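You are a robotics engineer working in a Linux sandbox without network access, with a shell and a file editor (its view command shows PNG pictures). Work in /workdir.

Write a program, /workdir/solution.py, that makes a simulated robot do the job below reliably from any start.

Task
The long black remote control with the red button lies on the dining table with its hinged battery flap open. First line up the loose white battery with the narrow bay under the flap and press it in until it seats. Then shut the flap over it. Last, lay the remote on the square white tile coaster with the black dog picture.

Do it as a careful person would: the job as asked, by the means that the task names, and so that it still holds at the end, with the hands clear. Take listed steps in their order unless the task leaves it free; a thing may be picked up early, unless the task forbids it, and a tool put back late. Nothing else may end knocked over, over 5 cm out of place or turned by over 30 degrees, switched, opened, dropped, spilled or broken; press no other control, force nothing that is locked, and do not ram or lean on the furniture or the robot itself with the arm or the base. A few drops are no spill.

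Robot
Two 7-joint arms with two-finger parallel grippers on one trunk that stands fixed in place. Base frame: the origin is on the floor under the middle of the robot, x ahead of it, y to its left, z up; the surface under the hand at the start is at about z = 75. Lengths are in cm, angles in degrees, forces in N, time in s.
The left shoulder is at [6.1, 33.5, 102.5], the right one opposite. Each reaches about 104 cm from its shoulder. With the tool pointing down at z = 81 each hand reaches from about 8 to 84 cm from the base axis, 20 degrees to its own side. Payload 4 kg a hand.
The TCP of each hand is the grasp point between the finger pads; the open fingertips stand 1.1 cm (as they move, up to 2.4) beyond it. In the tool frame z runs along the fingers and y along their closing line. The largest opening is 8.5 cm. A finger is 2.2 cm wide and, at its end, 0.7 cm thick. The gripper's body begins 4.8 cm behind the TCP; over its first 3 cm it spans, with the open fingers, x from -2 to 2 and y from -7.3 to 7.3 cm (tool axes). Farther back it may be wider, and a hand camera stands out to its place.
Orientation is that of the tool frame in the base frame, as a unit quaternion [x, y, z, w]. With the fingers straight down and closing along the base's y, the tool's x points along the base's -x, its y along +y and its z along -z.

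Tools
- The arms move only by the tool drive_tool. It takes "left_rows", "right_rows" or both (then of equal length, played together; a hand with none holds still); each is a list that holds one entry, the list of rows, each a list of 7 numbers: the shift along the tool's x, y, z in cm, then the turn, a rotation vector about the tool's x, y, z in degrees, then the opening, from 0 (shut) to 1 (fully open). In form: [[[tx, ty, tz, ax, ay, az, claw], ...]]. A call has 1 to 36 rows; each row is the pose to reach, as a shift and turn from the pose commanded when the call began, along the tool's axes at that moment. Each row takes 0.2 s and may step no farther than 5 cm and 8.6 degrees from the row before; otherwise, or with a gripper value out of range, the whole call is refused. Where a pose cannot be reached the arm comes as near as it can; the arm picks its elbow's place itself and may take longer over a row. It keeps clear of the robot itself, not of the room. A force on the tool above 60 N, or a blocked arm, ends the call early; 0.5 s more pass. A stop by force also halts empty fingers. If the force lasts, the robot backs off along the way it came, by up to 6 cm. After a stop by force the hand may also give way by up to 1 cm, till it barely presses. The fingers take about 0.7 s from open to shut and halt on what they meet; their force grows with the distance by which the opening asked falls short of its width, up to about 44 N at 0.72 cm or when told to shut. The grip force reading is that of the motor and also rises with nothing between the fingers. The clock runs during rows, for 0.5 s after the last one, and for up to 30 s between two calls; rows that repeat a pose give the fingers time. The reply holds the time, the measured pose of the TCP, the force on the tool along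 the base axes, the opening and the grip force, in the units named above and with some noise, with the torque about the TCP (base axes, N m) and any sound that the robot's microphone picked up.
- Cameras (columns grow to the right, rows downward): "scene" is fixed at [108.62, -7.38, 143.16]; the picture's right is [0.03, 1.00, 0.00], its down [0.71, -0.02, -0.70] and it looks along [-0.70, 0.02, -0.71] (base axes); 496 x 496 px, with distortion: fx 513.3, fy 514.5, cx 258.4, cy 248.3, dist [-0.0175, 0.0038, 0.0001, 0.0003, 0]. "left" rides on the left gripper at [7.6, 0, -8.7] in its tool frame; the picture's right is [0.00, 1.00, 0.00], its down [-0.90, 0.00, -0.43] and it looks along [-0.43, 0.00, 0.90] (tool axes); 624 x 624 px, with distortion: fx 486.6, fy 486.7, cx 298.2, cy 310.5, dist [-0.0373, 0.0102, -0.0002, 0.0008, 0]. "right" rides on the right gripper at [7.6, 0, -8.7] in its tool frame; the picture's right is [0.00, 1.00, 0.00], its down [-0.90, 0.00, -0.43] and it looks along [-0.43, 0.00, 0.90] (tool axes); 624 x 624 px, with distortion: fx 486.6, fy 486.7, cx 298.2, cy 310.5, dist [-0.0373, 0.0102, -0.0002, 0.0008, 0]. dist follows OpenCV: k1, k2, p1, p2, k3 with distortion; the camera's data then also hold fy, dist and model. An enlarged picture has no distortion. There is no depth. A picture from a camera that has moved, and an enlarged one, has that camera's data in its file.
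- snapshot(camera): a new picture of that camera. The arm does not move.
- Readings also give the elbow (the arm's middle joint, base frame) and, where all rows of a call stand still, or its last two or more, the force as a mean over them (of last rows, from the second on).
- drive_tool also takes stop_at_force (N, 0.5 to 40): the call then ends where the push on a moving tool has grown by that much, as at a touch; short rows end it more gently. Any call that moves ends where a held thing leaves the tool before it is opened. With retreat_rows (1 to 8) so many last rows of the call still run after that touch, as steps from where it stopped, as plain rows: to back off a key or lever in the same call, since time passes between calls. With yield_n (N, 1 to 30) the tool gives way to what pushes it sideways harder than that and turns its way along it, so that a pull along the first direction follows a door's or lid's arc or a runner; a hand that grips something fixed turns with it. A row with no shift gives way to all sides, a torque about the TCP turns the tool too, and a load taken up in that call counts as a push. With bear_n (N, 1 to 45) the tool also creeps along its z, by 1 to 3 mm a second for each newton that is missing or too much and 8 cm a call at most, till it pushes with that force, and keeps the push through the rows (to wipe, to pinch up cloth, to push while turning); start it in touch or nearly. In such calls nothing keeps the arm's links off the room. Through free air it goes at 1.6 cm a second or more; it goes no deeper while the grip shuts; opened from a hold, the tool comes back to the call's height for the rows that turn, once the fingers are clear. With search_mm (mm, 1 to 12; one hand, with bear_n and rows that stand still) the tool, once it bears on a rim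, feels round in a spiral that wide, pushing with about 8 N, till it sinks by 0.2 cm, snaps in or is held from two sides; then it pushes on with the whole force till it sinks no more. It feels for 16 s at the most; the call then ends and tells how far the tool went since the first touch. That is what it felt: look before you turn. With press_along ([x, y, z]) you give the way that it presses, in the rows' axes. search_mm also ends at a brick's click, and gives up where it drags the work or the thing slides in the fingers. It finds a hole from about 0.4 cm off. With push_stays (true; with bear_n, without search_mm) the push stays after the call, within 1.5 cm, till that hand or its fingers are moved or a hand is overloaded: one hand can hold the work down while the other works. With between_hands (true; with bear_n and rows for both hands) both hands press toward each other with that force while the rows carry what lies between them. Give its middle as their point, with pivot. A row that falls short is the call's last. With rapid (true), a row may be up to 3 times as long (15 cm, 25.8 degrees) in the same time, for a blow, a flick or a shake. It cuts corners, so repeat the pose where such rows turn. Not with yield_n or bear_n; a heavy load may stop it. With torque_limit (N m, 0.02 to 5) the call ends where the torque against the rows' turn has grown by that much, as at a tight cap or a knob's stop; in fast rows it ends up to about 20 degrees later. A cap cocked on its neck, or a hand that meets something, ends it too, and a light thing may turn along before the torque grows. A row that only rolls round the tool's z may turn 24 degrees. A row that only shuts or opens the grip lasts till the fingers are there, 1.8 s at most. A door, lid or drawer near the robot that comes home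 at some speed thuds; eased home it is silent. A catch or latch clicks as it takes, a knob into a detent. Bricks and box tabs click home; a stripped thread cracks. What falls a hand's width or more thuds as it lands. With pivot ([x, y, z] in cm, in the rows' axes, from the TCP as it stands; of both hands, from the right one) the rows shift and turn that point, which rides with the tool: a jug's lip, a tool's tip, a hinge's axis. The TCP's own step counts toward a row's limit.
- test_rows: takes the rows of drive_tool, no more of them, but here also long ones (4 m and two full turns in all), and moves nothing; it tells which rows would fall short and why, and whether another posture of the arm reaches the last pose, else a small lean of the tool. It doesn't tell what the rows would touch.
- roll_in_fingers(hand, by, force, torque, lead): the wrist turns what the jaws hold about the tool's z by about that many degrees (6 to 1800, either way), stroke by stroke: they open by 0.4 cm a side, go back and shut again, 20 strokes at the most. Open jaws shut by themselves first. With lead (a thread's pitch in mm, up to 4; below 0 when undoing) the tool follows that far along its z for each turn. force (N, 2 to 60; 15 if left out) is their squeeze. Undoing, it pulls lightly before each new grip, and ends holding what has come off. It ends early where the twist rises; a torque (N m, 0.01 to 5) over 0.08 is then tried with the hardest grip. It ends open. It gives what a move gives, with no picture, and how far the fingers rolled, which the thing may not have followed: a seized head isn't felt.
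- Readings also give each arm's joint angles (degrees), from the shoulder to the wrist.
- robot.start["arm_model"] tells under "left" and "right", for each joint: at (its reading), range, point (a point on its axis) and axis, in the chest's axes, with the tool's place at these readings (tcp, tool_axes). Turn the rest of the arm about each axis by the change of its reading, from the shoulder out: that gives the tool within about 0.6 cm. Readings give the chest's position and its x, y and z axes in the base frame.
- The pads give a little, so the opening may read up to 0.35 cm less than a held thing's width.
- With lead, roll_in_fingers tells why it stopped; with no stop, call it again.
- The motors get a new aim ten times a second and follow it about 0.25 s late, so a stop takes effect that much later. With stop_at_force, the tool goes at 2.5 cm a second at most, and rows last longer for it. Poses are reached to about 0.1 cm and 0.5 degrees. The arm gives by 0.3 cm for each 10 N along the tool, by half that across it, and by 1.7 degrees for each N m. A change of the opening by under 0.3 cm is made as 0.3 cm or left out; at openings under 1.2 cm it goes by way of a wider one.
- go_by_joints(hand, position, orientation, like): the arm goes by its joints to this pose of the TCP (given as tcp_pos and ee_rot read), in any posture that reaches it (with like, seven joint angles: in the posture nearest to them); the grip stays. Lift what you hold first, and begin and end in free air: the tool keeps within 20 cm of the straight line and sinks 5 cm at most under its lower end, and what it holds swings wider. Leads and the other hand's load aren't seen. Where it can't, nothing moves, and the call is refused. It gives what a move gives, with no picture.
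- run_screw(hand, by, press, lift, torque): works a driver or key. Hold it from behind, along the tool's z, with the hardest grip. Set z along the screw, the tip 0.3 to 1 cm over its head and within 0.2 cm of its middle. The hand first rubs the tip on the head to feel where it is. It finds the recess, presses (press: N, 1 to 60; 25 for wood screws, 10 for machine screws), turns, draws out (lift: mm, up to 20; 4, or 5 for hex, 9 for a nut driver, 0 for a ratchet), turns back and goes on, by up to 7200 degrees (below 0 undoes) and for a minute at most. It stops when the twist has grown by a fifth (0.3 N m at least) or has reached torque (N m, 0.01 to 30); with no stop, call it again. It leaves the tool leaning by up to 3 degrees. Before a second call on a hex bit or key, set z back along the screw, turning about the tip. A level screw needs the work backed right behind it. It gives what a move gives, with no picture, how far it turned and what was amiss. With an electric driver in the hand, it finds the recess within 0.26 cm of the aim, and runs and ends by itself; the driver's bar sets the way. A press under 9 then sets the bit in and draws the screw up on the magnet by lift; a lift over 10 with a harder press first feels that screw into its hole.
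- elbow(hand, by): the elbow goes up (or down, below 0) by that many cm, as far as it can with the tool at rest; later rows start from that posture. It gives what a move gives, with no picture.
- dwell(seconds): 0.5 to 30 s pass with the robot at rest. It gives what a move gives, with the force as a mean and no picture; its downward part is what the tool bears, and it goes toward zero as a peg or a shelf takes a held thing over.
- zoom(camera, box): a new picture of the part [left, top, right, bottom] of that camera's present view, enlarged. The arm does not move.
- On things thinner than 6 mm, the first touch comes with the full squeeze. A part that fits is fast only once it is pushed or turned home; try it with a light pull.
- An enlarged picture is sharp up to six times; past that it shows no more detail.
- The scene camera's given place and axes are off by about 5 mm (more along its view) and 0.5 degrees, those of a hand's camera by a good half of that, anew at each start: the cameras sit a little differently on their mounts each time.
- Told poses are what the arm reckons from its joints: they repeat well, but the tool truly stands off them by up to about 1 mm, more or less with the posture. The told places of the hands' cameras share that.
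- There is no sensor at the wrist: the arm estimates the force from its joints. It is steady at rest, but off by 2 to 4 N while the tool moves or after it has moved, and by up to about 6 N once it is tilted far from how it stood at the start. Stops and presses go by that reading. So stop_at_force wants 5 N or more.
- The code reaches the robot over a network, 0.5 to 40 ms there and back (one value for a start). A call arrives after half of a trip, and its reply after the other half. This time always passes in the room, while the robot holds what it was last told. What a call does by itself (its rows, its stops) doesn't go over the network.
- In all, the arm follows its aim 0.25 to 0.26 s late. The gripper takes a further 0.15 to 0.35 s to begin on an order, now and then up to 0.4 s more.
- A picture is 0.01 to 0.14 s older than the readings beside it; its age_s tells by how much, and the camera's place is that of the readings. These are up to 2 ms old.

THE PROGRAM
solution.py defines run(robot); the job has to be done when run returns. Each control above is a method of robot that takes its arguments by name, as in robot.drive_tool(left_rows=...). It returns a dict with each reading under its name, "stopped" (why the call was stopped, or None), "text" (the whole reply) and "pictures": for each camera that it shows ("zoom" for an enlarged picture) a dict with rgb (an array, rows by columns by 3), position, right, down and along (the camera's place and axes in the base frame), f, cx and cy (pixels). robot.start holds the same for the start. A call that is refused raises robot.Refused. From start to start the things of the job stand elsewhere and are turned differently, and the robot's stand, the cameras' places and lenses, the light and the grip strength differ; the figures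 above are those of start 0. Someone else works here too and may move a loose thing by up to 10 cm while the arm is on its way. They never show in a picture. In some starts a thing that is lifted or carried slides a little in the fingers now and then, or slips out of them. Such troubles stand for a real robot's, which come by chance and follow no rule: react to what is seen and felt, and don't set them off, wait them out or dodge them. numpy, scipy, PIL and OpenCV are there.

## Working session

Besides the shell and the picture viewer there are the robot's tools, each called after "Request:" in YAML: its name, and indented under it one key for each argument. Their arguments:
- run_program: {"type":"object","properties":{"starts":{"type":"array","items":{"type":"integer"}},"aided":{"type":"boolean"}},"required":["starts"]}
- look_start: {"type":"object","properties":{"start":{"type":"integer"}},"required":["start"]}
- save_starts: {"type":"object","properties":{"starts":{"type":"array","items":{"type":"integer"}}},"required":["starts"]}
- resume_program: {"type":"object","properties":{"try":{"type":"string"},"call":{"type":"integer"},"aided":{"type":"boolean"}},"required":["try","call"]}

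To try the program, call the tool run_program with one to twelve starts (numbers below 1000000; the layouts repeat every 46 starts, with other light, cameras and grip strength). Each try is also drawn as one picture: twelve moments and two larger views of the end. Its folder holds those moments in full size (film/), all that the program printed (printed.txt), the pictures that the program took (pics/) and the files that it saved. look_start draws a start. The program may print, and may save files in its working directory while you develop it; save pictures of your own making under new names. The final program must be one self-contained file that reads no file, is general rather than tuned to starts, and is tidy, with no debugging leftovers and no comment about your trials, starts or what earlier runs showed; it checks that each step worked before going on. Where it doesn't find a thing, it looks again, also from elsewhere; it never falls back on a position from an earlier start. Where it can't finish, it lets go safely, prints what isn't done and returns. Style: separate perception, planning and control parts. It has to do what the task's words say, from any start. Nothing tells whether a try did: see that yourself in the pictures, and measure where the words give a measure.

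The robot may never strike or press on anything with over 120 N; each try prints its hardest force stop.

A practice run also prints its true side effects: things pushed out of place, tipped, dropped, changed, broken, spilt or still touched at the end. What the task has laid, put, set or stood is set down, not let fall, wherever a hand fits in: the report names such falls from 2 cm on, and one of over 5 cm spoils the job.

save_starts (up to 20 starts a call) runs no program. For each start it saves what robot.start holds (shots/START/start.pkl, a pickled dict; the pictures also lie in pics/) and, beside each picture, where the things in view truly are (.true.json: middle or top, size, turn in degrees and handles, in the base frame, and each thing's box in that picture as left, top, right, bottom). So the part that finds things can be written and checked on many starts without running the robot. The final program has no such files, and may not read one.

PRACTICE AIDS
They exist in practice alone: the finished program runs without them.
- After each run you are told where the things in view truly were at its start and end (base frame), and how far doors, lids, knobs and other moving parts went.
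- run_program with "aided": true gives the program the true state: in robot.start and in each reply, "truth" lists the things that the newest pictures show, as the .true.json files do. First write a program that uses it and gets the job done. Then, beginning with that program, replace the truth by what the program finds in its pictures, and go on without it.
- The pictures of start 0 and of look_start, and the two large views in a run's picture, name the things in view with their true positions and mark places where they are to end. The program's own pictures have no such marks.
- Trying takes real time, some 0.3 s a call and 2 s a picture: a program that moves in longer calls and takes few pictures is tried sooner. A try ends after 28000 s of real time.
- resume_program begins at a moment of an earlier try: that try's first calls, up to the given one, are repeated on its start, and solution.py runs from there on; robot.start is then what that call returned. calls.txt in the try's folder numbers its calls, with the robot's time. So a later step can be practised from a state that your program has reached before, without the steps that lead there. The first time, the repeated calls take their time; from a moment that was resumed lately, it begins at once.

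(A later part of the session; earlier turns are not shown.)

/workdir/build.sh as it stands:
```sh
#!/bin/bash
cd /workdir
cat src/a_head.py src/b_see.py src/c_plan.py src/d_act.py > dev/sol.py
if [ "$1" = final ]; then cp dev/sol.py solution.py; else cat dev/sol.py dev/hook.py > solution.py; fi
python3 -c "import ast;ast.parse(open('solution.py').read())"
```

```bash
cd /workdir && cat src/c_plan.py
```

```text
# ======================================================================================
# Planning
# ======================================================================================

APPROACH = 9.0                           # a grip is looked at from this far back along the fingers
LEAST_ROOM, AMPLE_ROOM = 0.6, 2.5        # clearance that is needed, and that is enough
LEAST_RUN_OUT, AMPLE_RUN_OUT = 18, 30    # table that is wanted beyond the bay, for the battery can roll
EASY = 0.8                               # most strain at a place of our own choosing
BATTERY_BITE = 0.3                       # how far the fingertips go below the battery's axis
BAY_LEAN = 15.0                          # the hand leans away from the open flap by this much
BATTERY_IN_BAY = frame(SEAT, X, BAY_LEAN)
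BATTERY_BY_BAY = shifted(BATTERY_IN_BAY, (0.0, -3.4, 1.6))


class Arm:
    """What an arm can reach, from its model."""

    def __init__(self, start, name):
        model = start["arm_model"][name]
        shoulder, elbow, wrist = np.array(model["point"])[[1, 3, 5]]
        self.name = name
        self.shoulder = np.asarray(start["chest position"]) + shoulder @ np.asarray(start["chest axes"])
        self.upper, self.fore, self.hand = (np.linalg.norm(b - a) for a, b in
                                            ((shoulder, elbow), (elbow, wrist), (wrist, model["tcp"])))
        self.span = self.upper + self.fore - 1.5
        self.roll_sign = -np.sign(np.dot(model["axis"][6], np.asarray(model["tool_axes"])[2]))

    def to_wrist(self, tools):
        return tools[..., :3, 3] - self.hand * tools[..., :3, 2] - self.shoulder

    def azimuth(self, tools):
        line = self.to_wrist(tools)
        return np.degrees(np.arctan2(line[..., 1], line[..., 0]))

    def roll(self, tools):
        """How far the hand is rolled from having its camera on the far side; about what the last joint reads."""
        x, z = tools[..., :3, 0], tools[..., :3, 2]
        level = x + x[..., 2:] / (1 - z[..., 2:]) * (z - Z)
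        return wrap(np.degrees(np.arctan2(level[..., 1], level[..., 0])) - self.azimuth(tools))

    def heading(self, tools):
        return self.azimuth(tools) + self.roll(tools)

    def strain(self, tools):
        """0 for a comfortable pose, 1 at the limit of the arm's stretch, roll, wrist bend or reach across the body."""
        line = self.to_wrist(tools)
        stretch = np.linalg.norm(line, axis=-1)
        fold = np.arccos(np.clip((stretch ** 2 + self.fore ** 2 - self.upper ** 2) / (2 * stretch * self.fore), -1, 1))
        pitch, azimuth = np.arcsin(line[..., 2] / stretch) - fold, np.radians(self.azimuth(tools))
        forearm = np.stack([np.cos(pitch) * np.cos(azimuth), np.cos(pitch) * np.sin(azimuth), np.sin(pitch)], -1)
        bend = np.degrees(np.arccos(np.clip(np.sum(forearm * tools[..., :3, 2], axis=-1), -1, 1)))
        across = -np.sign(self.shoulder[1]) * np.degrees(azimuth)
        return np.maximum(0.0, np.max([1 + (stretch - self.span) / 8, (40 - stretch) / 10, (across - 25) / 45,
                                       (np.abs(self.roll(tools)) - 70) / 70, (bend - 80) / 25], axis=0))

    def within_reach(self, tool):
        """The pose drawn in toward the shoulder as far as needed."""
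        line = self.to_wrist(tool)
        excess = max(0.0, 1 - np.sqrt(self.span ** 2 - line[2] ** 2) / np.hypot(*line[:2]))
        return shifted(tool, -excess * line * (1, 1, 0))

    def blend(self, a, b, shares, turned=None, roll=None):
        """Poses part way from a to b, turning the way round that the wrist allows."""
        first = self.azimuth(a) + (self.roll(a) if roll is None else roll)
        last = self.heading(b)
        swing_a, swing_b = (Rotation.from_matrix(pointing(0, heading)[:3, :3].T @ tool[:3, :3]).as_rotvec(degrees=True)
                            for tool, heading in ((a, first), (b, last)))
        return [pointing(a[:3, 3] + share * (b[:3, 3] - a[:3, 3]), first + part * (last - first))
                @ turn(swing_a + part * (swing_b - swing_a), 1.0)
                for share, part in zip(shares, shares if turned is None else turned)]

    def path(self, waypoints, step, angle, roll=None):
        """Poses through the waypoints, after the first, at most step cm and about angle degrees apart."""
        poses = []
        for a, b in zip(waypoints, waypoints[1:]):
            probe = [a] + self.blend(a, b, np.arange(1, 9) / 8, roll=roll)
            swept = 8 * max(turned_by(p, q) for p, q in zip(probe, probe[1:]))
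            count = max(1, int(np.ceil(max(np.linalg.norm(b[:3, 3] - a[:3, 3]) / step, swept / angle))))
            poses += self.blend(a, b, np.arange(1, count + 1) / count, roll=roll)
            roll = None
        return poses


def turned_by(a, b):
    return np.degrees(np.arccos(np.clip((np.trace(a[:3, :3].T @ b[:3, :3]) - 1) / 2, -1, 1)))


@lru_cache(maxsize=None)
def gripper_cloud(gap):
    parts = gripper_shape(gap)
    return np.vstack([cloud(parts[:6], 0.4), cloud(parts[6:], 1.0)])


def nearest(tree, points, radius=0.0):
    """Least clearance, up to AMPLE_ROOM, between the points and balls of this radius round those of a tree."""
    far = AMPLE_ROOM + radius
    if tree.n:
        points = points[np.all((points > tree.mins - far) & (points < tree.maxes + far), axis=1)]
    if not tree.n or not len(points):
        return AMPLE_ROOM
    return min(far, tree.query(points, distance_upper_bound=far)[0].min()) - radius


def cramped(room):
    """Cost of a small clearance."""
    return (1 - room / AMPLE_ROOM) ** 2 * 2


# ---- ways to hold and press the things -------------------------------------------------

@dataclass(frozen=True, eq=False)
class Grip:
    name: tuple
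    hold: np.ndarray                     # the tool in the thing's frame
    opening: float
    width: float
    lift: float                          # how high the thing is carried; 0 to drag it
    cost: float


def body_grips(flap):
    """Across the remote's width, upright or slanted from either end, wherever the flap leaves room."""
    own = cKDTree(cloud(remote_shape(flap), 0.3))
    for along, heading, tilt in itertools.product((1.0, 3.0, 5.0, 6.5, -2.3), (90, -90), (0, 15, 30, 42, 54)):
        hold = backed(pointing((0.0, along, 0.35 + 1.1 * sind(tilt)), heading, tilt), fingertip(REMOTE_WIDTH))
        hand = np.vstack([carry(backed(hold, back), gripper_cloud(FULL_GAP)) for back in (-0.45, 1.5, 3.5, 6.0)])
        if nearest(own, hand[np.abs(hand[:, 0]) < 4.1]) > 0.8:
            yield Grip(("body", along, heading, tilt), hold, FULL_GAP, REMOTE_WIDTH, 2.5,
                       0.06 * abs(along - 1.0) + 0.012 * tilt)


def flap_grips(flap):
    """A pinch on the open flap's side, to draw in a remote whose body is out of reach."""
    for side, slant in itertools.product((1, -1), (25, 35, 45) if flap > 100 else ()):
        hold = np.eye(4)
        fingers, closing = np.array([side * sind(slant), cosd(slant), 0.0]), -side * Z
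        hold[:3] = np.c_[np.cross(closing, fingers), closing, fingers, (-1.5 * side, -3.2, -0.75)]
        yield Grip(("flap", side, slant), backed(flap_frame(flap) @ hold, fingertip(1.7)), 4.3, 1.7, 0.0, 1.5)


@lru_cache(maxsize=None)
def remote_grips(flap):
    return [*body_grips(flap), *flap_grips(flap)]


def battery_grip(heading, tilt=0, lean=0):
    """Upright grips across the battery suit the bay; the others only serve to fetch it."""
    width = BATTERY_LENGTH if heading % 180 else 2 * BATTERY_RADIUS
    bite = BATTERY_BITE + (0.08 if tilt or heading % 180 else 0.0)
    hold = turn(X, lean) @ pointing(0, heading, tilt) @ frame((0.7 * sind(tilt), 0.0, bite - fingertip(width)))
    return Grip(("battery", heading, tilt, lean), hold, width + 1.4, width, 1.5, 0.02 * tilt + 0.1 * width)


def end_look(end, out, heading, tilt):
    """The open hand in the battery's frame, with its camera this far out from the middle and looking down at one end."""
    hold = turn(Z, end) @ pointing((out, 0.0, 19.0), heading, tilt) @ frame(-CAMERA)
    return Grip(("look", end, out, heading, tilt), hold, FULL_GAP, 0.0, 0.0, 0.03 * (14 - out) + 0.004 * tilt)


END_LOOKS = [end_look(end, out, *way) for end in (0, 180) for out in (8, 11, 14) for way in ((0, 0), (180, 45), (180, 60))]
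UPRIGHT_GRIPS = [battery_grip(heading) for heading in (0, 180)]
BATTERY_GRIPS = [battery_grip(heading, tilt) for heading in (0, 90, 180, 270) for tilt in (0, 20, 35, 50)]


def flap_push(angle, heading):
    """The shut hand in the remote's frame, with the edge of its fingertips on the flap at this angle."""
    return backed(pointing(carry(flap_frame(angle), (0.0, -4.2, 0.0)) + (0.0, 1.1, 0.1), heading), fingertip(0.0))


def behind_flap(heading):
    return backed(pointing((0.0, 2.0, 5.8), heading), fingertip(0.0))


def battery_push(height, heading):
    """The shut hand in the remote's frame, with its fingertips at this height over the bay."""
    return backed(pointing((0.0, SEAT[1] - 0.2, height), heading), fingertip(0.0))


def pressing_poses(heading):
    return np.array([shifted(behind_flap(heading), 5 * Z), behind_flap(heading), flap_push(60, heading),
                     flap_push(0, heading), battery_push(1.8, heading), battery_push(10.0, heading)])


def bay_poses(grip):
    return np.array([BATTERY_BY_BAY @ grip.hold, BATTERY_IN_BAY @ grip.hold, backed(BATTERY_IN_BAY @ grip.hold, 6.0)])


# ---- choosing the hand, the grip, the place and the way --------------------------------

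def shortlist(goals, costs):
    """Indices of some of the cheapest goals, and of the cheapest in each patch of the table."""
    order = [k for k in np.argsort(costs) if np.isfinite(costs[k])]
    patches = {}
    for k in order:
        patches.setdefault((goals[k].x // 8, goals[k].y // 8, goals[k].yaw // 120), k)
    return sorted({*order[:21:3], *list(patches.values())[:25]})


@dataclass(frozen=True)
class Plan:
    arm: Arm
    grip: Grip
    route: list                          # tool poses from the grip on
    goal: object = None                  # the thing as it is to lie


class Planner:
    """Plans for one scene. Each kind of plan comes as a series, the cheapest first."""

    def __init__(self, arms, scene, blame, padding):
        """blame holds what speaks against each arm and grip; padding is added round the other things on the table."""
        self.arms, self.scene, self.blame, self.padding = arms, scene, blame, padding
        things = {"remote": scene.remote, "battery": scene.battery, "coaster": scene.coaster}
        self.trees = {name: cKDTree(cloud(thing.shape, 0.4) if thing else np.zeros((0, 3))) for name, thing in things.items()}
        self.trees["clutter"] = cKDTree(scene.clutter)

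    def room(self, tool, points, ignore):
        """Clearance of points that ride with the tool, from all but the things named."""
        points = carry(tool, points)
        return min(nearest(tree, points, self.padding if name == "clutter" else 0.0)
                   for name, tree in self.trees.items() if name not in ignore)

    def hand_room(self, tool, gap, ignore):
        """Clearance of the hand on its way down to a pose."""
        way = [backed(tool, back) for back in (0, 2, 5, APPROACH)] + [shifted(backed(tool, APPROACH), 5 * Z)]
        return min(self.room(pose, gripper_cloud(gap), ignore) for pose in way)

    def grasps(self, thing, grips, ignore):
        """(cost, arm, grip) for each grip that an arm can take on the thing as it lies."""
        options = []
        for arm, grip in itertools.product(self.arms, grips):
            tool = thing.pose @ grip.hold
            strain = arm.strain(np.array([tool, backed(tool, 4.0)])).max()
            blame = self.blame[arm.name, grip.name]
            room = self.hand_room(tool, grip.opening, ignore) if strain <= 1 and blame < 1 else 0.0
            if room >= LEAST_ROOM:
                options.append((grip.cost + strain ** 2 + cramped(room) + blame, arm, grip))
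        return sorted(options, key=lambda option: option[0])

    def route(self, arm, grip, load, start, end, lifts, ignore):
        """A low way to carry a load: straight if that is clear, else round or over. (cost, tool poses) or None."""
        points = np.vstack([gripper_cloud(grip.width), load])
        line = (end[:3, 3] - start[:3, 3]) * (1, 1, 0)
        sideways = np.cross(Z, line) / max(np.linalg.norm(line), 1e-6)
        bends = [(0.5, 0.5, 0), (0.6, 0.0, 0), (1.0, 0.0, 0), (0.4, 1.0, 0)]
        bends += [(share, turned, side * aside) for aside in (6, 12, 18) for side in (1, -1)
                  for share, turned in ((0.5, 0.5), (0.8, 1.0), (0.3, 0.0))]
        best = None
        for lift, (share, turned, aside) in itertools.product(lifts, bends):
            cost = 0.25 * (lift - lifts[0]) + 0.03 * abs(aside) + 0.1 * abs(share - turned)
            if best and cost >= best[0] - 0.05:
                continue
            first, last = (shifted(pose, max(0.0, start[2, 3] + lift - pose[2, 3]) * Z) for pose in (start, end))
            middle = shifted(arm.blend(first, last, [share], [turned])[0], aside * sideways)
            poses = arm.path([first, middle, last, end], 2.0, 12.0)
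            if arm.strain(np.array(poses)).max() > 1.03 or on_map(self.scene.inland, middle[:3, 3]) < 2.0 and aside:
                continue
            rooms = np.array(list(itertools.takewhile(lambda room: room >= LEAST_ROOM,
                                                      (self.room(pose, points, ignore) for pose in poses))))
            cost += 0.15 * cramped(rooms).sum()
            if len(rooms) < len(poses) or best and cost >= best[0]:
                continue
            lowered = (shifted(pose, (start[2, 3] - pose[2, 3]) * Z) for pose in poses)
            cost += min(1.0, 0.2 * sum(self.room(pose, load, ignore) < 1.0 for pose in lowered))
            if best is None or cost < best[0]:
                best = cost, [start, first, middle, last, end]
        return best

    def transfers(self, name, thing, grips, goals, costs):
        """Plans that carry a thing to one of the goals."""
        poses = np.array([goal.pose for goal in goals]).reshape(-1, 4, 4)
        options = []
        for cost, arm, grip in self.grasps(thing, grips, {"remote", "battery", "coaster"} if thing.base else {name}):
            start, ends = thing.pose @ grip.hold, poses @ grip.hold
            strain = arm.strain(ends)
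            effort = (np.linalg.norm(poses[:, :2, 3] - thing.pose[:2, 3], axis=1) * 0.015
                      + np.abs(arm.heading(ends) - arm.heading(start)) * 0.003) * (1 if grip.lift else 3)
            total = np.where(strain <= 1, cost + costs + strain ** 2 + effort, np.inf)
            options += [(total[k], arm, grip, goals[k]) for k in shortlist(goals, total)]
        plans = []
        for cost, arm, grip, goal in sorted(options, key=lambda option: option[0])[:150]:
            while plans and plans[0][0] < cost + 0.3:
                yield plans.pop(0)[1]
            ignore = {name, "coaster"} if goal.base else {name}
            end = goal.pose @ grip.hold
            if self.hand_room(end, grip.opening, ignore) < LEAST_ROOM:
                continue
            load = carry(inverse(thing.pose @ grip.hold), self.trees[name].data)
            lift = grip.lift + max(0.0, goal.base - thing.base)
            lifts = (lift, lift + 2.0) if grip.lift else (0.0,)
            way = self.route(arm, grip, load, thing.pose @ grip.hold, end, lifts, ignore)
            if way:
                plans = sorted(plans + [(cost + way[0], Plan(arm, grip, way[1], goal))], key=lambda entry: entry[0])
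        yield from (plan for _, plan in plans)

    def picks(self, grips):
        """The grasps on the battery that there would be with the remote out of the way."""
        return self.grasps(self.scene.battery, grips, {"battery", "remote"})

    def battery_looks(self):
        """Plans that bring a hand's camera to where it sees an end of the battery."""
        battery = self.scene.battery
        for _, arm, grip in self.grasps(battery, END_LOOKS, {"battery"}):
            tool = battery.pose @ grip.hold
            sight = np.linspace(carry(tool, CAMERA), battery.pose[:3, 3], 60)[:-7]
            if self.room(np.eye(4), sight, {"battery", "coaster"}) > 0.5:
                yield Plan(arm, grip, [tool])

    def supported(self, remote):
        """Does the remote lie flat on the table, with table under the places that get pressed?"""
        return remote.base == 0 and on_map(self.scene.inland, carry(remote.pose, SEAT - 2 * Y)) > 0.5

    def run_out(self, poses):
        """How much table there is, straight on from the open end of a remote at each of these poses."""
        track = np.array([(0.0, -REMOTE_LENGTH / 2 - way, 0.0, 1.0) for way in range(AMPLE_RUN_OUT)])
        on_table = on_map(self.scene.inland, track @ np.swapaxes(poses, -1, -2)) > 0
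        return np.logical_and.accumulate(on_table, axis=-1).sum(axis=-1)

    def insertions(self):
        """Plans that take the battery to the bay, with its plus end to the plus contact."""
        remote, battery = self.scene.remote, self.scene.battery
        if not self.supported(remote) or nearest(self.trees["coaster"], self.trees["remote"].data) < 0.3:
            return
        for _, arm, grip in self.grasps(battery, UPRIGHT_GRIPS, {"battery"}):
            if self.bay_is_free(remote, arm, grip):
                start, (beside, seated, _) = battery.pose @ grip.hold, remote.pose @ bay_poses(grip)
                load = carry(inverse(grip.hold), cloud(BATTERY_SHAPE))
                way = self.route(arm, grip, load, start, beside, (grip.lift, 3.2, 6.0, 9.0), {"battery"})
                if way:
                    yield Plan(arm, grip, way[1] + [seated])

    def bay_is_free(self, remote, arm, grip):
        tools = remote.pose @ bay_poses(grip)
        return arm.strain(tools).max() <= 1 and all(
            self.room(tool, gripper_cloud(2.2), {"battery", "remote"}) >= LEAST_ROOM for tool in tools[:3])

    def presses(self, remote=None):
        """Plans that bring a shut hand upright over the bay and the flap."""
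        remote = remote or self.scene.remote
        options = []
        for arm, heading in itertools.product(self.arms if self.supported(remote) else (), (90, -90)):
            tools, grip = remote.pose @ pressing_poses(heading), Grip(("press", heading), behind_flap(heading), 0, 0, 0, 0)
            strain, blame = arm.strain(tools).max(), self.blame[arm.name, grip.name]
            room = min(self.room(tool, gripper_cloud(0.0), {"battery", "remote", "coaster"}) for tool in tools)
            if strain <= 1 and blame < 1 and room >= LEAST_ROOM:
                options.append((strain + blame, Plan(arm, grip, list(tools), heading)))
        return [plan for _, plan in sorted(options, key=lambda option: option[0])]

    def layings(self):
        """Plans that lay the remote on the middle of the coaster."""
        remote, goals = self.scene.remote, self.on_coaster()
        grips = [grip for grip in remote_grips(round(remote.flap, -1)) if grip.lift]
        return self.transfers("remote", remote, grips, goals, np.zeros(len(goals)))

    def on_coaster(self):
        coaster = self.scene.coaster
        return [self.scene.remote.laid(coaster.x, coaster.y, yaw, COASTER_HEIGHT) for yaw in range(0, 360, 10)]

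    def free_places(self, thing, margins, yaw_step):
        """New places on the bare table for a thing, with a cost for lying near anything."""
        grid = table_grid(0.5, 1.0)
        room = self.scene.inland - 2.0
        for name, margin in margins.items():
            if self.trees[name].n:
                flat = cKDTree(self.trees[name].data[:, :2])
                room = np.minimum(room, flat.query(grid[..., :2], distance_upper_bound=20.0)[0].clip(0, 20) - margin)
        spots = grid[::2, ::2][room[::2, ::2] > 0]
        spots = spots[np.min([np.linalg.norm(spots - arm.shoulder, axis=1) - arm.span for arm in self.arms], axis=0) < 12]
        goals, costs = [], []
        for yaw in range(0, 360, yaw_step):
            least = on_map(room, spots[:, None] + carry(turn(Z, yaw), thing.footprint())).min(axis=1)
            if abs(wrap(yaw - thing.yaw)) < 20:
                least[np.hypot(spots[:, 0] - thing.x, spots[:, 1] - thing.y) < 4] = 0
            goals += [thing.laid(x, y, yaw) for x, y, _ in spots[least > 0]]
            costs += list(0.1 * np.maximum(0, 4 - least[least > 0]))
        return goals, np.array(costs)

    def remote_moves(self, to_insert, to_shut):
        """Plans that move the remote to where the steps still to come can be done, or else nearer to there."""
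        remote, battery = self.scene.remote, self.scene.battery
        goals, costs = self.free_places(remote, {"clutter": 4.0, "battery": 5.0, "coaster": 2.5}, 15)
        poses = np.array([goal.pose for goal in goals]).reshape(-1, 1, 4, 4)

        def least_strain(choices):
            strain = np.min([arm.strain(poses @ holds).max(axis=1) + cost for arm, holds, cost in choices]
                            or [np.zeros(len(goals))], axis=0)
            return np.where(strain <= EASY, strain ** 2, 3 + np.minimum(strain, 4) / 2)

        ends = np.array([goal.pose for goal in self.on_coaster()])
        finals = [(arm, grip.hold[None], grip.cost) for arm, grip in itertools.product(self.arms, remote_grips(0))
                  if grip.cost < 0.5 and arm.strain(ends @ grip.hold).min() <= EASY]
        costs = costs + least_strain(finals) * (0.5 if to_shut else 1.0)
        if to_shut:
            costs += least_strain([(arm, pressing_poses(heading)[[0, 3]], 0.0) for arm in self.arms for heading in (90, -90)])
        if to_insert:
            costs += least_strain([(arm, bay_poses(grip), 0.0) for _, arm, grip in self.picks(UPRIGHT_GRIPS)])
            costs += 0.03 * (AMPLE_RUN_OUT - self.run_out(poses[:, 0]))
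            bays = poses[:, 0] @ BATTERY_BY_BAY
            toward = (battery.pose[:3, 3] - bays[:, :3, 3]) * (1, 1, 0)
            costs += 0.025 * np.linalg.norm(toward, axis=1) + 0.03 * np.maximum(0, np.sum(toward * poses[:, 0, :3, 1], axis=1))
        return self.transfers("remote", remote, remote_grips(round(remote.flap / 3) * 3), goals, costs)

    def battery_moves(self):
        """Plans that move the battery to where an upright hand can take it."""
        battery, remote, grips = self.scene.battery, self.scene.remote, BATTERY_GRIPS
        goals, costs = self.free_places(battery, {"clutter": 7.0, "remote": 6.0, "coaster": 4.0}, 30)
        poses = np.array([goal.pose for goal in goals]).reshape(-1, 4, 4)
        strain = np.min([arm.strain(poses @ grip.hold) for arm in self.arms for grip in UPRIGHT_GRIPS], axis=0)
        if battery.base:                 # it lies on the remote: lean away from the flap, and come upright on the way
            lean = BAY_LEAN * np.sign(carry(inverse(battery.pose) @ remote.pose, HINGE)[1])
            grips = [battery_grip(heading, tilt, lean) for heading in (0, 180) for tilt in (0, 20, 35)]
            goals = [replace(goal, tilt_x=-lean) for goal in goals]
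        return self.transfers("battery", battery, grips, goals, np.where(strain <= EASY, costs + strain, np.inf))
```

```bash
cd /workdir && cat src/d_act.py; cat dev/hook.py dev/scen_all.py dev/mkscen.py
```

```text
# ======================================================================================
# Control
# ======================================================================================

TRAVEL_Z = TABLE_Z + CLUTTER_TOP + 5.0
TRAVEL, CARRY, CREEP = (4.0, 6.5), (1.2, 4.0), (0.15, 1.0)      # cm and degrees per row
PADDINGS = (0.5, -0.1)                   # round other things: ample, and tight where there is no other way
SQUEEZE = 1.1                            # asking for this much less than a thing's width gives the full grip
MOST_ROUNDS = 30


class Hand:
    """One arm with its gripper and camera."""

    def __init__(self, robot, name):
        self.robot, self.name, self.arm = robot, name, Arm(robot.start, name)
        self.reading = robot.start
        self.aim = self.pose             # the commanded pose; it differs from the measured one after a push
        self.opening = self.gap
        self.sounds = ""
        self.holding = self.twisted = False
        self.usual_posture = [*self.joints[:6], 0.0]
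        self.mount = camera_mount(View(robot.start["pictures"][name], self.pose, self.gap))

    @property
    def pose(self):
        pose = frame(self.reading[self.name + "_tcp_pos"])
        pose[:3, :3] = Rotation.from_quat(self.reading[self.name + "_ee_rot"]).as_matrix()
        return pose

    @property
    def gap(self):
        return self.reading[self.name + "_finger_gap"]

    @property
    def joints(self):
        return [float(angle) for angle in self.reading[self.name + "_joint angles"]]

    @property
    def roll(self):
        """The present roll, counted the way round that the last joint is wound."""
        joint = self.arm.roll_sign * self.joints[6]
        return joint + wrap(self.arm.roll(self.pose) - joint)

    @property
    def tip_height(self):
        """Height of the lowest point of the fingertips over the table."""
        return carry(self.pose, np.vstack(pad_shape(self.gap)))[:, 2].min() - TABLE_Z

    def is_at(self, pose):
        return np.linalg.norm(self.pose[:3, 3] - pose[:3, 3]) < 1.5 and turned_by(self.pose, pose) < 6

    def rows(self, poses):
        rows, before, here = [], np.zeros(3), inverse(self.aim)
        for pose in poses:
            step = here @ pose
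            short = Rotation.from_matrix(step[:3, :3]).as_rotvec(degrees=True)
            long = short * (1 - 360 / max(np.linalg.norm(short), 1e-9)) if short.any() else short
            before = min(short, long, key=lambda option: np.linalg.norm(option - before))
            rows.append([float(value) for value in (*step[:3, 3], *before, self.opening / FULL_GAP)])
        return {self.name + "_rows": [rows]}

    def drive(self, poses, **options):
        """One call through these poses. False if it was stopped."""
        self.reading = self.robot.drive_tool(**self.rows(poses), **options)
        self.sounds += str(self.reading.get("heard") or "")
        stopped, fell_short = self.reading["stopped"], "out of reach" in self.reading["text"]
        self.holding &= "left the tool" not in self.reading["text"] and self.gap > self.opening + 0.4
        self.twisted |= fell_short or self.joints[5] * self.usual_posture[5] < 0
        held_off = np.linalg.norm(poses[-1][:3, 3] - self.pose[:3, 3]) > 0.35
        self.aim = poses[-1] if held_off and not stopped and not fell_short else self.pose
        return not stopped

    def follow(self, waypoints, pace, **options):
        """Go through the waypoints and settle. False if the move was stopped or fell short."""
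        poses = self.arm.path([self.pose, *waypoints], *pace, roll=self.roll)
        poses = [self.arm.within_reach(pose) if pace == TRAVEL else pose for pose in poses]
        return all(self.drive(part + part[-1:] * 2, **options) and self.is_at(part[-1])
                   for part in (poses[k:k + 22] for k in range(0, len(poses), 22)))

    def move(self, *waypoints, pace=CARRY, **options):
        if not self.follow(waypoints, pace, **options):
            raise Trouble(f"the {self.name} hand did not get to its place")

    def way_to(self, goal):
        """Waypoints to a pose over the top of everything, unless it is close by."""
        if np.linalg.norm(self.pose[:3, 3] - goal[:3, 3]) < 3 and turned_by(self.pose, goal) < 15:
            return [goal]
        return [self.arm.within_reach(shifted(pose, max(0.0, TRAVEL_Z - pose[2, 3]) * Z)) for pose in (self.pose, goal)] + [goal]

    def untwist(self):
        """High over the table, bring an arm whose wrist has flipped or run into a stop back to its usual posture."""
        goal = lookouts(self.name)[0]
        self.follow([shifted(self.pose, max(0.0, goal[2, 3] - 5.0 - self.pose[2, 3]) * Z)], TRAVEL)
        if self.pose[2, 3] > TRAVEL_Z - 1:
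            self.reading = self.robot.go_by_joints(hand=self.name, position=goal[:3, 3].tolist(), like=self.usual_posture,
                                                   orientation=Rotation.from_matrix(goal[:3, :3]).as_quat().tolist())
            self.aim, self.twisted = self.pose, False

    def travel(self, goal, opening=FULL_GAP):
        if self.twisted:
            self.untwist()
        way = self.way_to(self.arm.within_reach(goal))
        if self.pose[2, 3] < TRAVEL_Z - 1 and len(way) > 1:
            self.move(way.pop(0), pace=TRAVEL)
        self.opening = opening
        self.move(*way, pace=TRAVEL)

    def park(self):
        waiting = lookouts(self.name)[1]
        if np.linalg.norm(self.pose[:3, 3] - waiting[:3, 3]) > 2:
            self.travel(waiting)

    def can_follow(self, waypoints):
        """Ask the arm whether it gets through the waypoints without falling short."""
        way = [self.pose, *self.way_to(self.arm.within_reach(backed(waypoints[0], APPROACH))), *waypoints]
        poses = next(poses for poses in (self.arm.path(way, 60.0, angle, self.roll) for angle in (20, 35, 60, 90)) if len(poses) <= 36)
        try:
            return not any("fall short" in key for key in self.robot.test_rows(**self.rows(poses)))
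        except self.robot.Refused:
            return True

    def set_opening(self, opening):
        self.opening = opening
        self.drive([self.pose] * 2)

    def touch_down(self, depth, force):
        """Creep straight down by at most depth. True if something stopped the hand."""
        return not self.follow([shifted(self.pose, -depth * Z)], CREEP, stop_at_force=force)

    def press_down(self, forces, sound):
        """Press straight down, harder each time, until the sound is heard. True if it was."""
        for force in forces:
            if sound not in self.sounds:
                self.drive([shifted(self.pose, -depth * Z) for depth in np.linspace(0, 1.0 + 0.1 * force, 25)[1:]],
                           stop_at_force=force)
        return sound in self.sounds

    def release(self, opening):
        """Open the fingers and draw them back gently."""
        self.set_opening(opening)
        self.follow([backed(self.pose, 3.0)], (0.5, 2.0))
        self.follow([self.arm.within_reach(backed(self.pose, APPROACH - 3.0))], CARRY)

    def look(self, around=None, radius=None):
        """A view from this hand's camera; enlarged to this radius round a place, if one is given."""
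        picture = self.robot.snapshot(camera=self.name)["pictures"][self.name]
        if self.mount is None and self.gap > FULL_GAP - 0.1:
            self.mount = camera_mount(View(picture, self.pose, self.gap))
        view = View(picture, self.pose, self.gap, self.mount)
        if around is None:
            return view
        half = min(radius * view.scale(around), min(view.rgb.shape[:2]) / 2 - 1)
        centre = np.clip(view.project(around), half, np.array(view.rgb.shape[1::-1]) - 1 - half)
        zoomed = self.robot.zoom(camera=self.name, box=[int(edge) for edge in (*(centre - half), *(centre + half))])
        return View(zoomed["pictures"]["zoom"], self.pose, self.gap, self.mount)


def lookouts(name):
    """Poses from which a hand looks at the table: ahead, from the side (where it also waits), and spare ones."""
    side = 1 if name == "left" else -1
    return [pointing((55, side * 18, 115), 0, 38), pointing((54, side * 38, 104), side * 130, -22),
            pointing((66, side * 8, 108), side * -20, 20), pointing((58, side * 32, 110), side * 15, 15)]


class Job:
    """Looks, takes the next step that the scene calls for, checks it, and looks again."""

    def __init__(self, robot):
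        self.robot = robot
        self.hands = {name: Hand(robot, name) for name in HANDS}
        self.blame = Counter()
        self.scene = self.plan = None
        self.oriented = None             # the battery as last seen with its plus end known
        self.times_moved = 0             # how often the remote was put in a better place
        self.inserting = False           # the battery was last carried toward the bay, the right way round
        self.in_bay = self.seated = self.latched = False

    # ---- looking ----

    def scene_view(self):
        return View(self.robot.snapshot(camera="scene")["pictures"]["scene"])

    def look_round(self, stops):
        views = []
        for hand in sorted(self.hands.values(), key=lambda hand: hand.pose[2, 3]):
            for stop in stops:
                hand.travel(lookouts(hand.name)[stop])
                views.append(hand.look())
        return views + [self.scene_view()]

    def survey(self, thorough):
        views = self.look_round((0, 2, 3, 1) if thorough else (0, 1))
        self.scene = read_scene(views, not self.in_bay, self.scene)
        remote, battery = self.scene.remote, self.scene.battery
        if self.inserting and (battery is None or lies_in_bay(battery, remote)):
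            self.scene, self.in_bay = replace(self.scene, battery=None), True
        self.inserting = False
        self.latched &= remote.flap < 25
        if not (battery or self.in_bay or remote.base):
            raise Trouble("the battery is not in sight")

    # ---- shared moves ----

    def choose(self, plans):
        """The first of the plans that its arm can follow, or None."""
        for plan in itertools.islice(plans, 12):
            if self.hands[plan.arm.name].can_follow(plan.route):
                return plan
        return None

    def begin(self, plan, pose, opening):
        """Clear the other hand away and bring the plan's hand to a pose."""
        self.plan = plan
        for hand in self.hands.values():
            if hand.name != plan.arm.name:
                hand.park()
        hand = self.hands[plan.arm.name]
        hand.travel(pose, opening)
        return hand

    def shut_on(self, hand, grip, name):
        hand.set_opening(grip.width - SQUEEZE)
        hand.holding = abs(hand.gap - grip.width) < 0.45
        if not hand.holding:
            hand.release(grip.opening)
            raise Trouble(f"the grip on the {name} missed")

    def take_remote(self, plan):
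        remote, grip = self.scene.remote, plan.grip
        hand = self.begin(plan, backed(remote.pose @ grip.hold, APPROACH), grip.opening)
        remote = refind_remote(hand.look(), remote)
        hand.move(backed(remote.pose @ grip.hold, 4.0))
        remote = refind_remote(hand.look(), remote)
        hand.move(backed(remote.pose @ grip.hold, 3.0), remote.pose @ grip.hold, pace=(0.4, 2.0), stop_at_force=8)
        self.shut_on(hand, grip, "remote control")
        return hand

    def take_battery(self, plan):
        battery, grip = self.scene.battery, plan.grip
        hand = self.begin(plan, backed(battery.pose @ grip.hold, APPROACH), grip.opening)
        battery = refind_battery(hand.look(), battery)
        hand.move(backed(battery.pose @ grip.hold, 2.5))
        view = hand.look()
        battery = refind_battery(view, battery)
        if grip in UPRIGHT_GRIPS and abs(wrap(with_polarity(view, battery).yaw - battery.yaw)) > 90:
            self.oriented = None
            raise Trouble("the battery lies the other way round")
        tool = battery.pose @ grip.hold
        hand.move(backed(tool, 1.8), backed(tool, 0.4), pace=(0.3, 2.0), stop_at_force=8)
        if battery.base:
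            hand.follow([backed(tool, -0.3)], CREEP, stop_at_force=6)
        else:
            hand.move(tool, pace=CREEP, stop_at_force=8)
            felt_table = hand.touch_down(1.0, 6) and abs(hand.tip_height) < 0.5
            hand.move(shifted(tool, felt_table * hand.tip_height * Z))
        self.shut_on(hand, grip, "battery")
        return hand

    def convey(self, hand, waypoints, **options):
        """Carry what the hand holds through the waypoints."""
        arrived = hand.follow(waypoints, CARRY, **options)
        if not hand.holding:
            raise Slip("the thing slipped out of the fingers")
        if not arrived:
            raise Trouble("the hand was stopped while carrying")

    def set_down(self, hand, opening):
        hand.touch_down(TRAVEL_Z - TABLE_Z, 9)
        hand.release(opening)

    def let_go(self):
        """Put down whatever a hand still holds, and draw low hands back."""
        for hand in self.hands.values():
            if hand.holding:
                self.set_down(hand, min(hand.gap + 1.4, FULL_GAP))
            elif hand.tip_height < 5.0:
                hand.follow([backed(hand.pose, 6.0)], (0.5, 2.0), stop_at_force=15)

    # ---- the steps ----

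    def move_remote(self, plan):
        print(f"Moving the remote control with the {plan.arm.name} hand.")
        hand = self.take_remote(plan)
        self.convey(hand, plan.route[1:-1], **({} if plan.grip.lift else {"stop_at_force": 15}))
        if plan.grip.lift:
            hand.touch_down(plan.route[-2][2, 3] - plan.route[-1][2, 3] + 1.5, 9)
        hand.release(plan.grip.opening)
        self.times_moved += 1

    def move_battery(self, plan):
        print(f"Moving the battery with the {plan.arm.name} hand.")
        hand = self.take_battery(plan)
        self.convey(hand, plan.route[1:-1])
        self.set_down(hand, plan.grip.opening)

    def orient_battery(self, planner):
        """Find out which end of the battery is plus, unless it lies as it did when that was seen. True if known."""
        battery, known = self.scene.battery, self.oriented
        if not (known and apart(known, battery) < 1.0 and abs(sind(known.yaw - battery.yaw)) < 0.2):
            plan = self.choose(planner.battery_looks())
            if plan is None:
                return False
            hand = self.begin(plan, plan.route[0], plan.grip.opening)
            view = hand.look(battery.pose[:3, 3], 5.0)
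            self.oriented = with_polarity(view, refind_battery(view, battery))
            hand.park()
        self.scene = replace(self.scene, battery=self.oriented)
        return True

    def line_up(self, hand, remote, grasp, offset):
        """Look at the held battery and the bay, and bring the battery to this offset from its seat."""
        view = hand.look()
        grasp, fit = battery_in_hand(view, grasp)
        if fit.match < 0.45 or abs(grasp[0, 3]) > 1.3 or abs(grasp[2, 0]) > sind(12):
            raise Trouble("the battery sits badly in the fingers")
        remote = refind_remote(view, remote, view.cover(placed(BATTERY_SHAPE, view.tool @ grasp), 0.2))
        self.convey(hand, [remote.pose @ shifted(BATTERY_IN_BAY, offset) @ inverse(grasp)], stop_at_force=8)
        return remote, grasp

    def enter_bay(self, hand, grasp):
        """Lower the held battery until it stands between the contacts."""
        remote, grasp = self.line_up(hand, self.scene.remote, grasp, (0.0, -0.6, 1.6))
        for aside in (0.0, 0.25, -0.25, 0.5, -0.5):
            remote, grasp = self.line_up(hand, remote, grasp, (aside, 0.0, 1.5))
            hand.touch_down(1.6, 6)
            if hand.holding and carry(inverse(remote.pose) @ hand.pose, grasp[:3, 3])[2] < SEAT[2] + 0.9:
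                return
            self.convey(hand, [shifted(hand.pose, 0.8 * Z)])
        raise Trouble("the battery does not enter the bay")

    def insert_battery(self, plan):
        print(f"Putting the battery into the bay with the {plan.arm.name} hand.")
        hand = self.take_battery(plan)
        others = [other.look() for other in self.hands.values() if other is not hand] + [self.scene_view()]
        if any(bare_share(view, self.scene.remote) > 0.3 for view in others):
            raise Trouble("the remote control is not where it was")
        self.inserting = True
        self.convey(hand, plan.route[1:-1])
        hand.sounds = ""
        try:
            self.enter_bay(hand, inverse(plan.grip.hold))
        except Trouble:
            if hand.holding:
                self.convey(hand, plan.route[-2:0:-1], stop_at_force=12)
            raise
        self.seated, self.in_bay = hand.press_down((16,), "snap"), True
        hand.release(2.0)

    def close_bay(self, plan):
        """Check the battery, press it home if it has not snapped in, then shut the flap."""
        remote, heading = self.scene.remote, plan.goal
        hand = self.begin(plan, remote.pose @ battery_push(10.0, heading), 0.0)
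        view = hand.look()
        remote = refind_remote(view, remote)
        if remote.flap > 90 and not battery_in_bay(view, remote):
            self.in_bay = self.seated = False
            raise Trouble("the battery is not in the bay")
        if not self.seated:
            print("Pressing the battery home.")
            hand.sounds = ""
            hand.move(remote.pose @ battery_push(3.2, heading), stop_at_force=8)
            hand.touch_down(1.8, 6)
            snapped = hand.press_down((18, 30, 40), "snap")
            self.seated = snapped or -0.5 < hand.tip_height - SEAT[2] - BATTERY_RADIUS < 0.2
            hand.move(remote.pose @ battery_push(10.0, heading))
            if not self.seated:
                self.in_bay = False
                raise Trouble("the battery does not seat")
            remote = refind_remote(hand.look(), remote)
        print(f"Shutting the flap with the {plan.arm.name} hand.")
        hand.sounds = ""
        start = remote.pose @ (behind_flap(heading) if remote.flap > 70 else flap_push(remote.flap + 25, heading))
        hand.move(shifted(start, (hand.pose[2, 3] - start[2, 3]) * Z))
        arc = [remote.pose @ flap_push(angle, heading) for angle in range(120, 5, -8) if angle < remote.flap + 20]
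        hand.move(start, *arc, pace=(0.5, 2.0), stop_at_force=15)
        hand.touch_down(1.2, 6)
        self.latched = hand.press_down((18, 30, 40), "click") or hand.tip_height < HINGE[2] + 0.15
        hand.move(shifted(hand.pose, 6 * Z))
        if not self.latched:
            raise Trouble("the flap does not latch")

    def lay_remote(self, plan):
        print(f"Laying the remote control on the coaster with the {plan.arm.name} hand.")
        hand = self.take_remote(plan)
        self.convey(hand, plan.route[1:-1])
        hand.touch_down(plan.route[-2][2, 3] - plan.route[-1][2, 3] + 2.0, 9)
        hand.release(plan.grip.opening)

    # ---- the order of the steps ----

    def planner(self, padding):
        return Planner([hand.arm for hand in self.hands.values()], self.scene, self.blame, padding)

    def choices(self, padding):
        """(step, plans) in the order in which they are to be tried."""
        planner = self.planner(padding)
        if self.in_bay:
            yield (self.lay_remote, planner.layings()) if self.latched else (self.close_bay, planner.presses())
            yield self.move_remote, planner.remote_moves(to_insert=False, to_shut=not self.latched)
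        elif self.scene.remote.base:
            yield self.move_remote, planner.remote_moves(to_insert=False, to_shut=True)
        elif self.scene.battery.base:
            yield self.move_battery, planner.battery_moves()
        elif planner.picks(UPRIGHT_GRIPS) and self.orient_battery(planner):
            planner = self.planner(padding)
            steps = [(self.insert_battery, planner.insertions() if planner.presses() else ()),
                     (self.move_remote, planner.remote_moves(to_insert=True, to_shut=True))]
            near_edge = planner.run_out(self.scene.remote.pose) < LEAST_RUN_OUT
            yield from reversed(steps) if near_edge and self.times_moved < 2 else steps
            if apart(self.scene.battery, self.scene.remote) < REMOTE_LENGTH:
                yield self.move_battery, planner.battery_moves()
        else:
            yield self.move_battery, planner.battery_moves()
            if planner.picks(BATTERY_GRIPS):
                yield self.move_remote, planner.remote_moves(to_insert=False, to_shut=True)

    def take_next_step(self):
        for padding in PADDINGS:
            for step, plans in self.choices(padding):
                plan = self.choose(plans)
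                if plan:
                    return step(plan)
        self.plan = None
        raise Trouble("no way to go on is in sight")

    def left_to_do(self):
        done = {"seat the battery": self.seated, "shut the flap": self.latched,
                "lay the remote control on the coaster": self.latched and self.scene.on_coaster}
        return [step for step in done if not done[step]]

    def run(self):
        at_a_loss = 0                    # rounds in a row that gave no plan
        for _ in range(MOST_ROUNDS):
            self.plan = None
            try:
                self.survey(thorough=at_a_loss > 0)
                if not self.left_to_do():
                    print("Done: the battery is seated, the flap is shut and the remote control lies on the coaster.")
                    return
                self.take_next_step()
            except (Trouble, self.robot.Refused) as trouble:
                print(f"Trouble: {trouble}.")
                self.let_go()
                if self.plan:
                    self.blame[self.plan.arm.name, self.plan.grip.name] += getattr(trouble, "blame", Trouble.blame)
                    at_a_loss = 0
                    continue
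            self.blame = Counter({way: blame / 2 for way, blame in self.blame.items()})
            at_a_loss = 0 if self.plan else at_a_loss + 1
            if at_a_loss == 3:
                break
        print("Not done:", "; ".join(self.left_to_do()))


def run(robot):
    Job(robot).run()


# ---------------- development hooks (not part of the final program) ----------------
import pickle as _pk, time as _tm
_N = [0]; _T = {}
def _truth(o):
    t = o.get("truth")
    if t:
        for x in (t["things"] if isinstance(t, dict) else t): _T[x["name"]] = x
def _brief():
    return {k[-6:]: (t["centre"], t.get("yaw"), t.get("tilt")) if "now" not in t else t["now"] for k, t in _T.items() if k in ("battery", "remote control", "remote control battery flap", "tile coaster")}
_log = open("log.txt", "w")
def _say(*a): print(*a, file=_log, flush=True)
_vinit = View.__init__
def _v(self, picture, tool=None, gap=None, mount=None):
    _vinit(self, picture, tool, gap, mount); _N[0] += 1; self.n = _N[0]
    _pk.dump((picture, tool, gap, mount), open(f"v{self.n:03d}.pkl", "wb"))
View.__init__ = _v
_look = Hand.look
def _l(self, *a):
    v = _look(self, *a); _say("  look", v.n, self.name, _brief(), carry(inverse(self.pose), _LAST[0]["pictures"][self.name]["position"]).round(2)); return v
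Hand.look = _l
_drive = Hand.drive
def _d(self, poses, **o):
    r = _drive(self, poses, **o); q = self.reading; h = self.name
    _say(f"  t={q['t']} {h[0]} n={len(poses)} { {k: v for k, v in o.items() if k != 'press_along'} } p={q[h+'_tcp_pos']} err={(self.pose[:3,3]-poses[-1][:3,3]).round(2)} {turned_by(self.pose, poses[-1]):.1f} F={q[h+'_ft_force']} gap={self.gap} g={q[h+'_gripper_force']} tip={self.tip_height:.2f} j={[round(x) for x in q[h+'_joint angles']]}",
         [k[:90] + (": " + str(q[k])[:150]) for k in q if not k.startswith(("left_", "right_", "chest")) and "allow" not in k and k not in ("t", "text", "stopped", "truth", "pictures")] or "")
    return r
Hand.drive = _d
def _wrap(name, fmt):
    f = globals()[name]
    def g(*a, **k):
        r = f(*a, **k); _say("   ", name, fmt(a, r)); return r
    globals()[name] = g
def _th(t): return t and type(t).__name__[0] + str([round(float(v), 2) for v in t.__dict__.values()])
_wrap("read_scene", lambda a, r: f"{_th(r.remote)} {_th(r.battery)} {_th(r.coaster)} views {[v.n for v in a[0]]}")
_wrap("nub_contrast", lambda a, r: round(r, 3))
_wrap("battery_in_hand", lambda a, r: f"{r[0][:3,3].round(2)} pitch {np.degrees(np.arcsin(r[0][2,0])):.1f} m{r[1].match:.2f} s{r[1].seen:.2f}")
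_ft = fit_thing
def _close(name):
    f = globals()[name]
    def g(*a, **k):
        def spy(*b, **kk):
            t, fit = _ft(*b, **kk); _say("   ", name, a[0].n, _th(t), f"m{fit.match:.2f} s{fit.seen:.2f}"); return t, fit
        globals()["fit_thing"] = spy
        try: return f(*a, **k)
        finally: globals()["fit_thing"] = _ft
    globals()[name] = g
for _n in ("refind_remote", "refind_battery", "battery_in_bay"): _close(_n)
_cf = Hand.can_follow
def _c(self, w):
    r = _cf(self, w)
    if not r: _say("   refused plan", self.name, [p[:3, 3].round(1).tolist() for p in w], [round(float(self.arm.roll(p))) for p in w])
    return r
Hand.can_follow = _c
_begin = Job.begin
def _b(self, plan, *a):
    _say("PLAN", plan.arm.name, plan.grip.name, _th(plan.goal) if hasattr(plan.goal, "x") else plan.goal, [p[:3, 3].round(1).tolist() for p in plan.route]); return _begin(self, plan, *a)
Job.begin = _b
_pr = print
def print(*a, **k):
    _pr(*a, **k)
    if "file" not in k: _pr("##", *a, file=_log, flush=True)

_LAST = [None]
class _Spy:
    def __init__(s, r): s._r = r
    def __getattr__(s, k): return getattr(s._r, k)
    def test_rows(s, **k):
        o = s._r.test_rows(**k)
        if any("fall short" in x for x in o): _say("   test_rows", len(list(k.values())[0][0]), o["text"][:420].replace("\n", " | "))
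        return o
    def snapshot(s, **k):
        o = s._r.snapshot(**k); _T.clear(); _truth(o); _LAST[0] = o; return o
_run = run
def run(robot):
    t = _tm.process_time()
    try: _run(_Spy(robot))
    finally: _say("cpu", round(_tm.process_time() - t))
_DONE=[False]
def _once(kind):
    if _S[0] and _S[0][0]==kind and not _DONE[0]:
        _DONE[0]=True; print("TEST",_S[0]); return True
_eb=Job.enter_bay
def _drop(self,hand,grasp):
    if not _once('dropbat'): return _eb(self,hand,grasp)
    if _S[0][1]!='beside': self.line_up(hand,self.scene.remote,grasp,_S[0][1])
    hand.set_opening(1.8); hand.holding=False
    raise Slip("test drop")
Job.enter_bay=_drop
_lr=Job.lay_remote
def _lay(self,plan):
    if _once('offcoaster'):
        d=plan.goal.pose[:3,:3]@np.array([*_S[0][1],0.0])
        plan=replace(plan,route=plan.route[:3]+[shifted(p,d) for p in plan.route[3:]])
    _lr(self,plan)
Job.lay_remote=_lay
_mr=Job.move_remote
def _mv(self,plan):
    if plan.grip.lift and _once('onbattery'):
        u,v=_S[0][1]; b=self.scene.battery; g=replace(plan.goal,x=b.x,y=b.y); p=carry(g.pose,(-u,-v,0)); g=replace(g,x=p[0],y=p[1])
        end=g.pose@plan.grip.hold
        plan=replace(plan,route=plan.route[:2]+[shifted(end,2.5*Z),end])
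    _mr(self,plan)
Job.move_remote=_mv
_tn=Job.take_next_step
def _next(self):
    stage='lay' if self.latched else 'shut' if self.in_bay else 'start'
    if _S[0][0]=='moved' and _S[0][1]==stage and _once('moved'):
        name,(dx,dy,da)=_S[0][2:]; t=getattr(self.scene,name)
        self.scene=replace(self.scene,**{name:replace(t,x=t.x+dx,y=t.y+dy,yaw=t.yaw+da)})
    _tn(self)
    if _S[0][0]=='twist' and _once('twist'):
        for h in self.hands.values(): h.twisted=True
Job.take_next_step=_next
# python3 dev/mkscen.py file.py  start:scenario ...  -> appends a scenario table (keyed by layout) and file.py to solution.py
import sys; sys.path.insert(0,'dev')
from util import true_things
tab=[((true_things(int(a.split(':')[0]))[0].x,true_things(int(a.split(':')[0]))[0].y,true_things(int(a.split(':')[0]))[2].y),eval(a.split(':',1)[1])) for a in sys.argv[2:]]
open('solution.py','a').write(f'''
_TAB={tab!r}; _S=[None]
_rs0=read_scene
def read_scene(*a):
    r=_rs0(*a)
    if _S[0] is None:
        _S[0]=min(_TAB,key=lambda e:np.linalg.norm(np.subtract(e[0],(r.remote.x,r.remote.y,r.coaster.y))))[1]; _say("SCENARIO",_S[0])
    return r
'''+open(sys.argv[1]).read())
```

```bash
cd /workdir && ./build.sh && python3 dev/mkscen.py dev/scen_all.py "6:('dropbat','beside')" "23:('dropbat',(0,-1.2,2.0))" "9:('offcoaster',(4.5,0))" "32:('moved','start','remote',(5,3,15))" "33:('moved','start','battery',(-4,5,40))" "40:('moved','shut','remote',(3,-4,-20))" "34:('none',)" "38:('none',)" "42:('none',)" "43:('none',)" "19:('none',)" "12:('none',)" && python3 -c "import ast;ast.parse(open('solution.py').read())" && tail -45 solution.py | head -12
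```

```text
    finally: _say("cpu", round(_tm.process_time() - t))

_TAB=[((66.2, 7.9, -8.6), ('dropbat', 'beside')), ((70.2, 9.0, -14.9), ('dropbat', (0, -1.2, 2.0))), ((59.0, -3.5, -37.4), ('offcoaster', (4.5, 0))), ((79.4, -4.9, -25.4), ('moved', 'start', 'remote', (5, 3, 15))), ((84.2, 0.2, -12.1), ('moved', 'start', 'battery', (-4, 5, 40))), ((86.2, -7.0, -13.5), ('moved', 'shut', 'remote', (3, -4, -20))), ((89.6, -6.7, -21.7), ('none',)), ((63.1, 12.6, -16.9), ('none',)), ((79.8, 0.8, -11.3), ('none',)), ((82.5, 1.3, -22.7), ('none',)), ((70.5, 5.5, -11.9), ('none',)), ((57.0, 14.0, -5.3), ('none',))]; _S=[None]
_rs0=read_scene
def read_scene(*a):
    r=_rs0(*a)
    if _S[0] is None:
        _S[0]=min(_TAB,key=lambda e:np.linalg.norm(np.subtract(e[0],(r.remote.x,r.remote.y,r.coaster.y))))[1]; _say("SCENARIO",_S[0])
    return r
_DONE=[False]
def _once(kind):
    if _S[0] and _S[0][0]==kind and not _DONE[0]:
```

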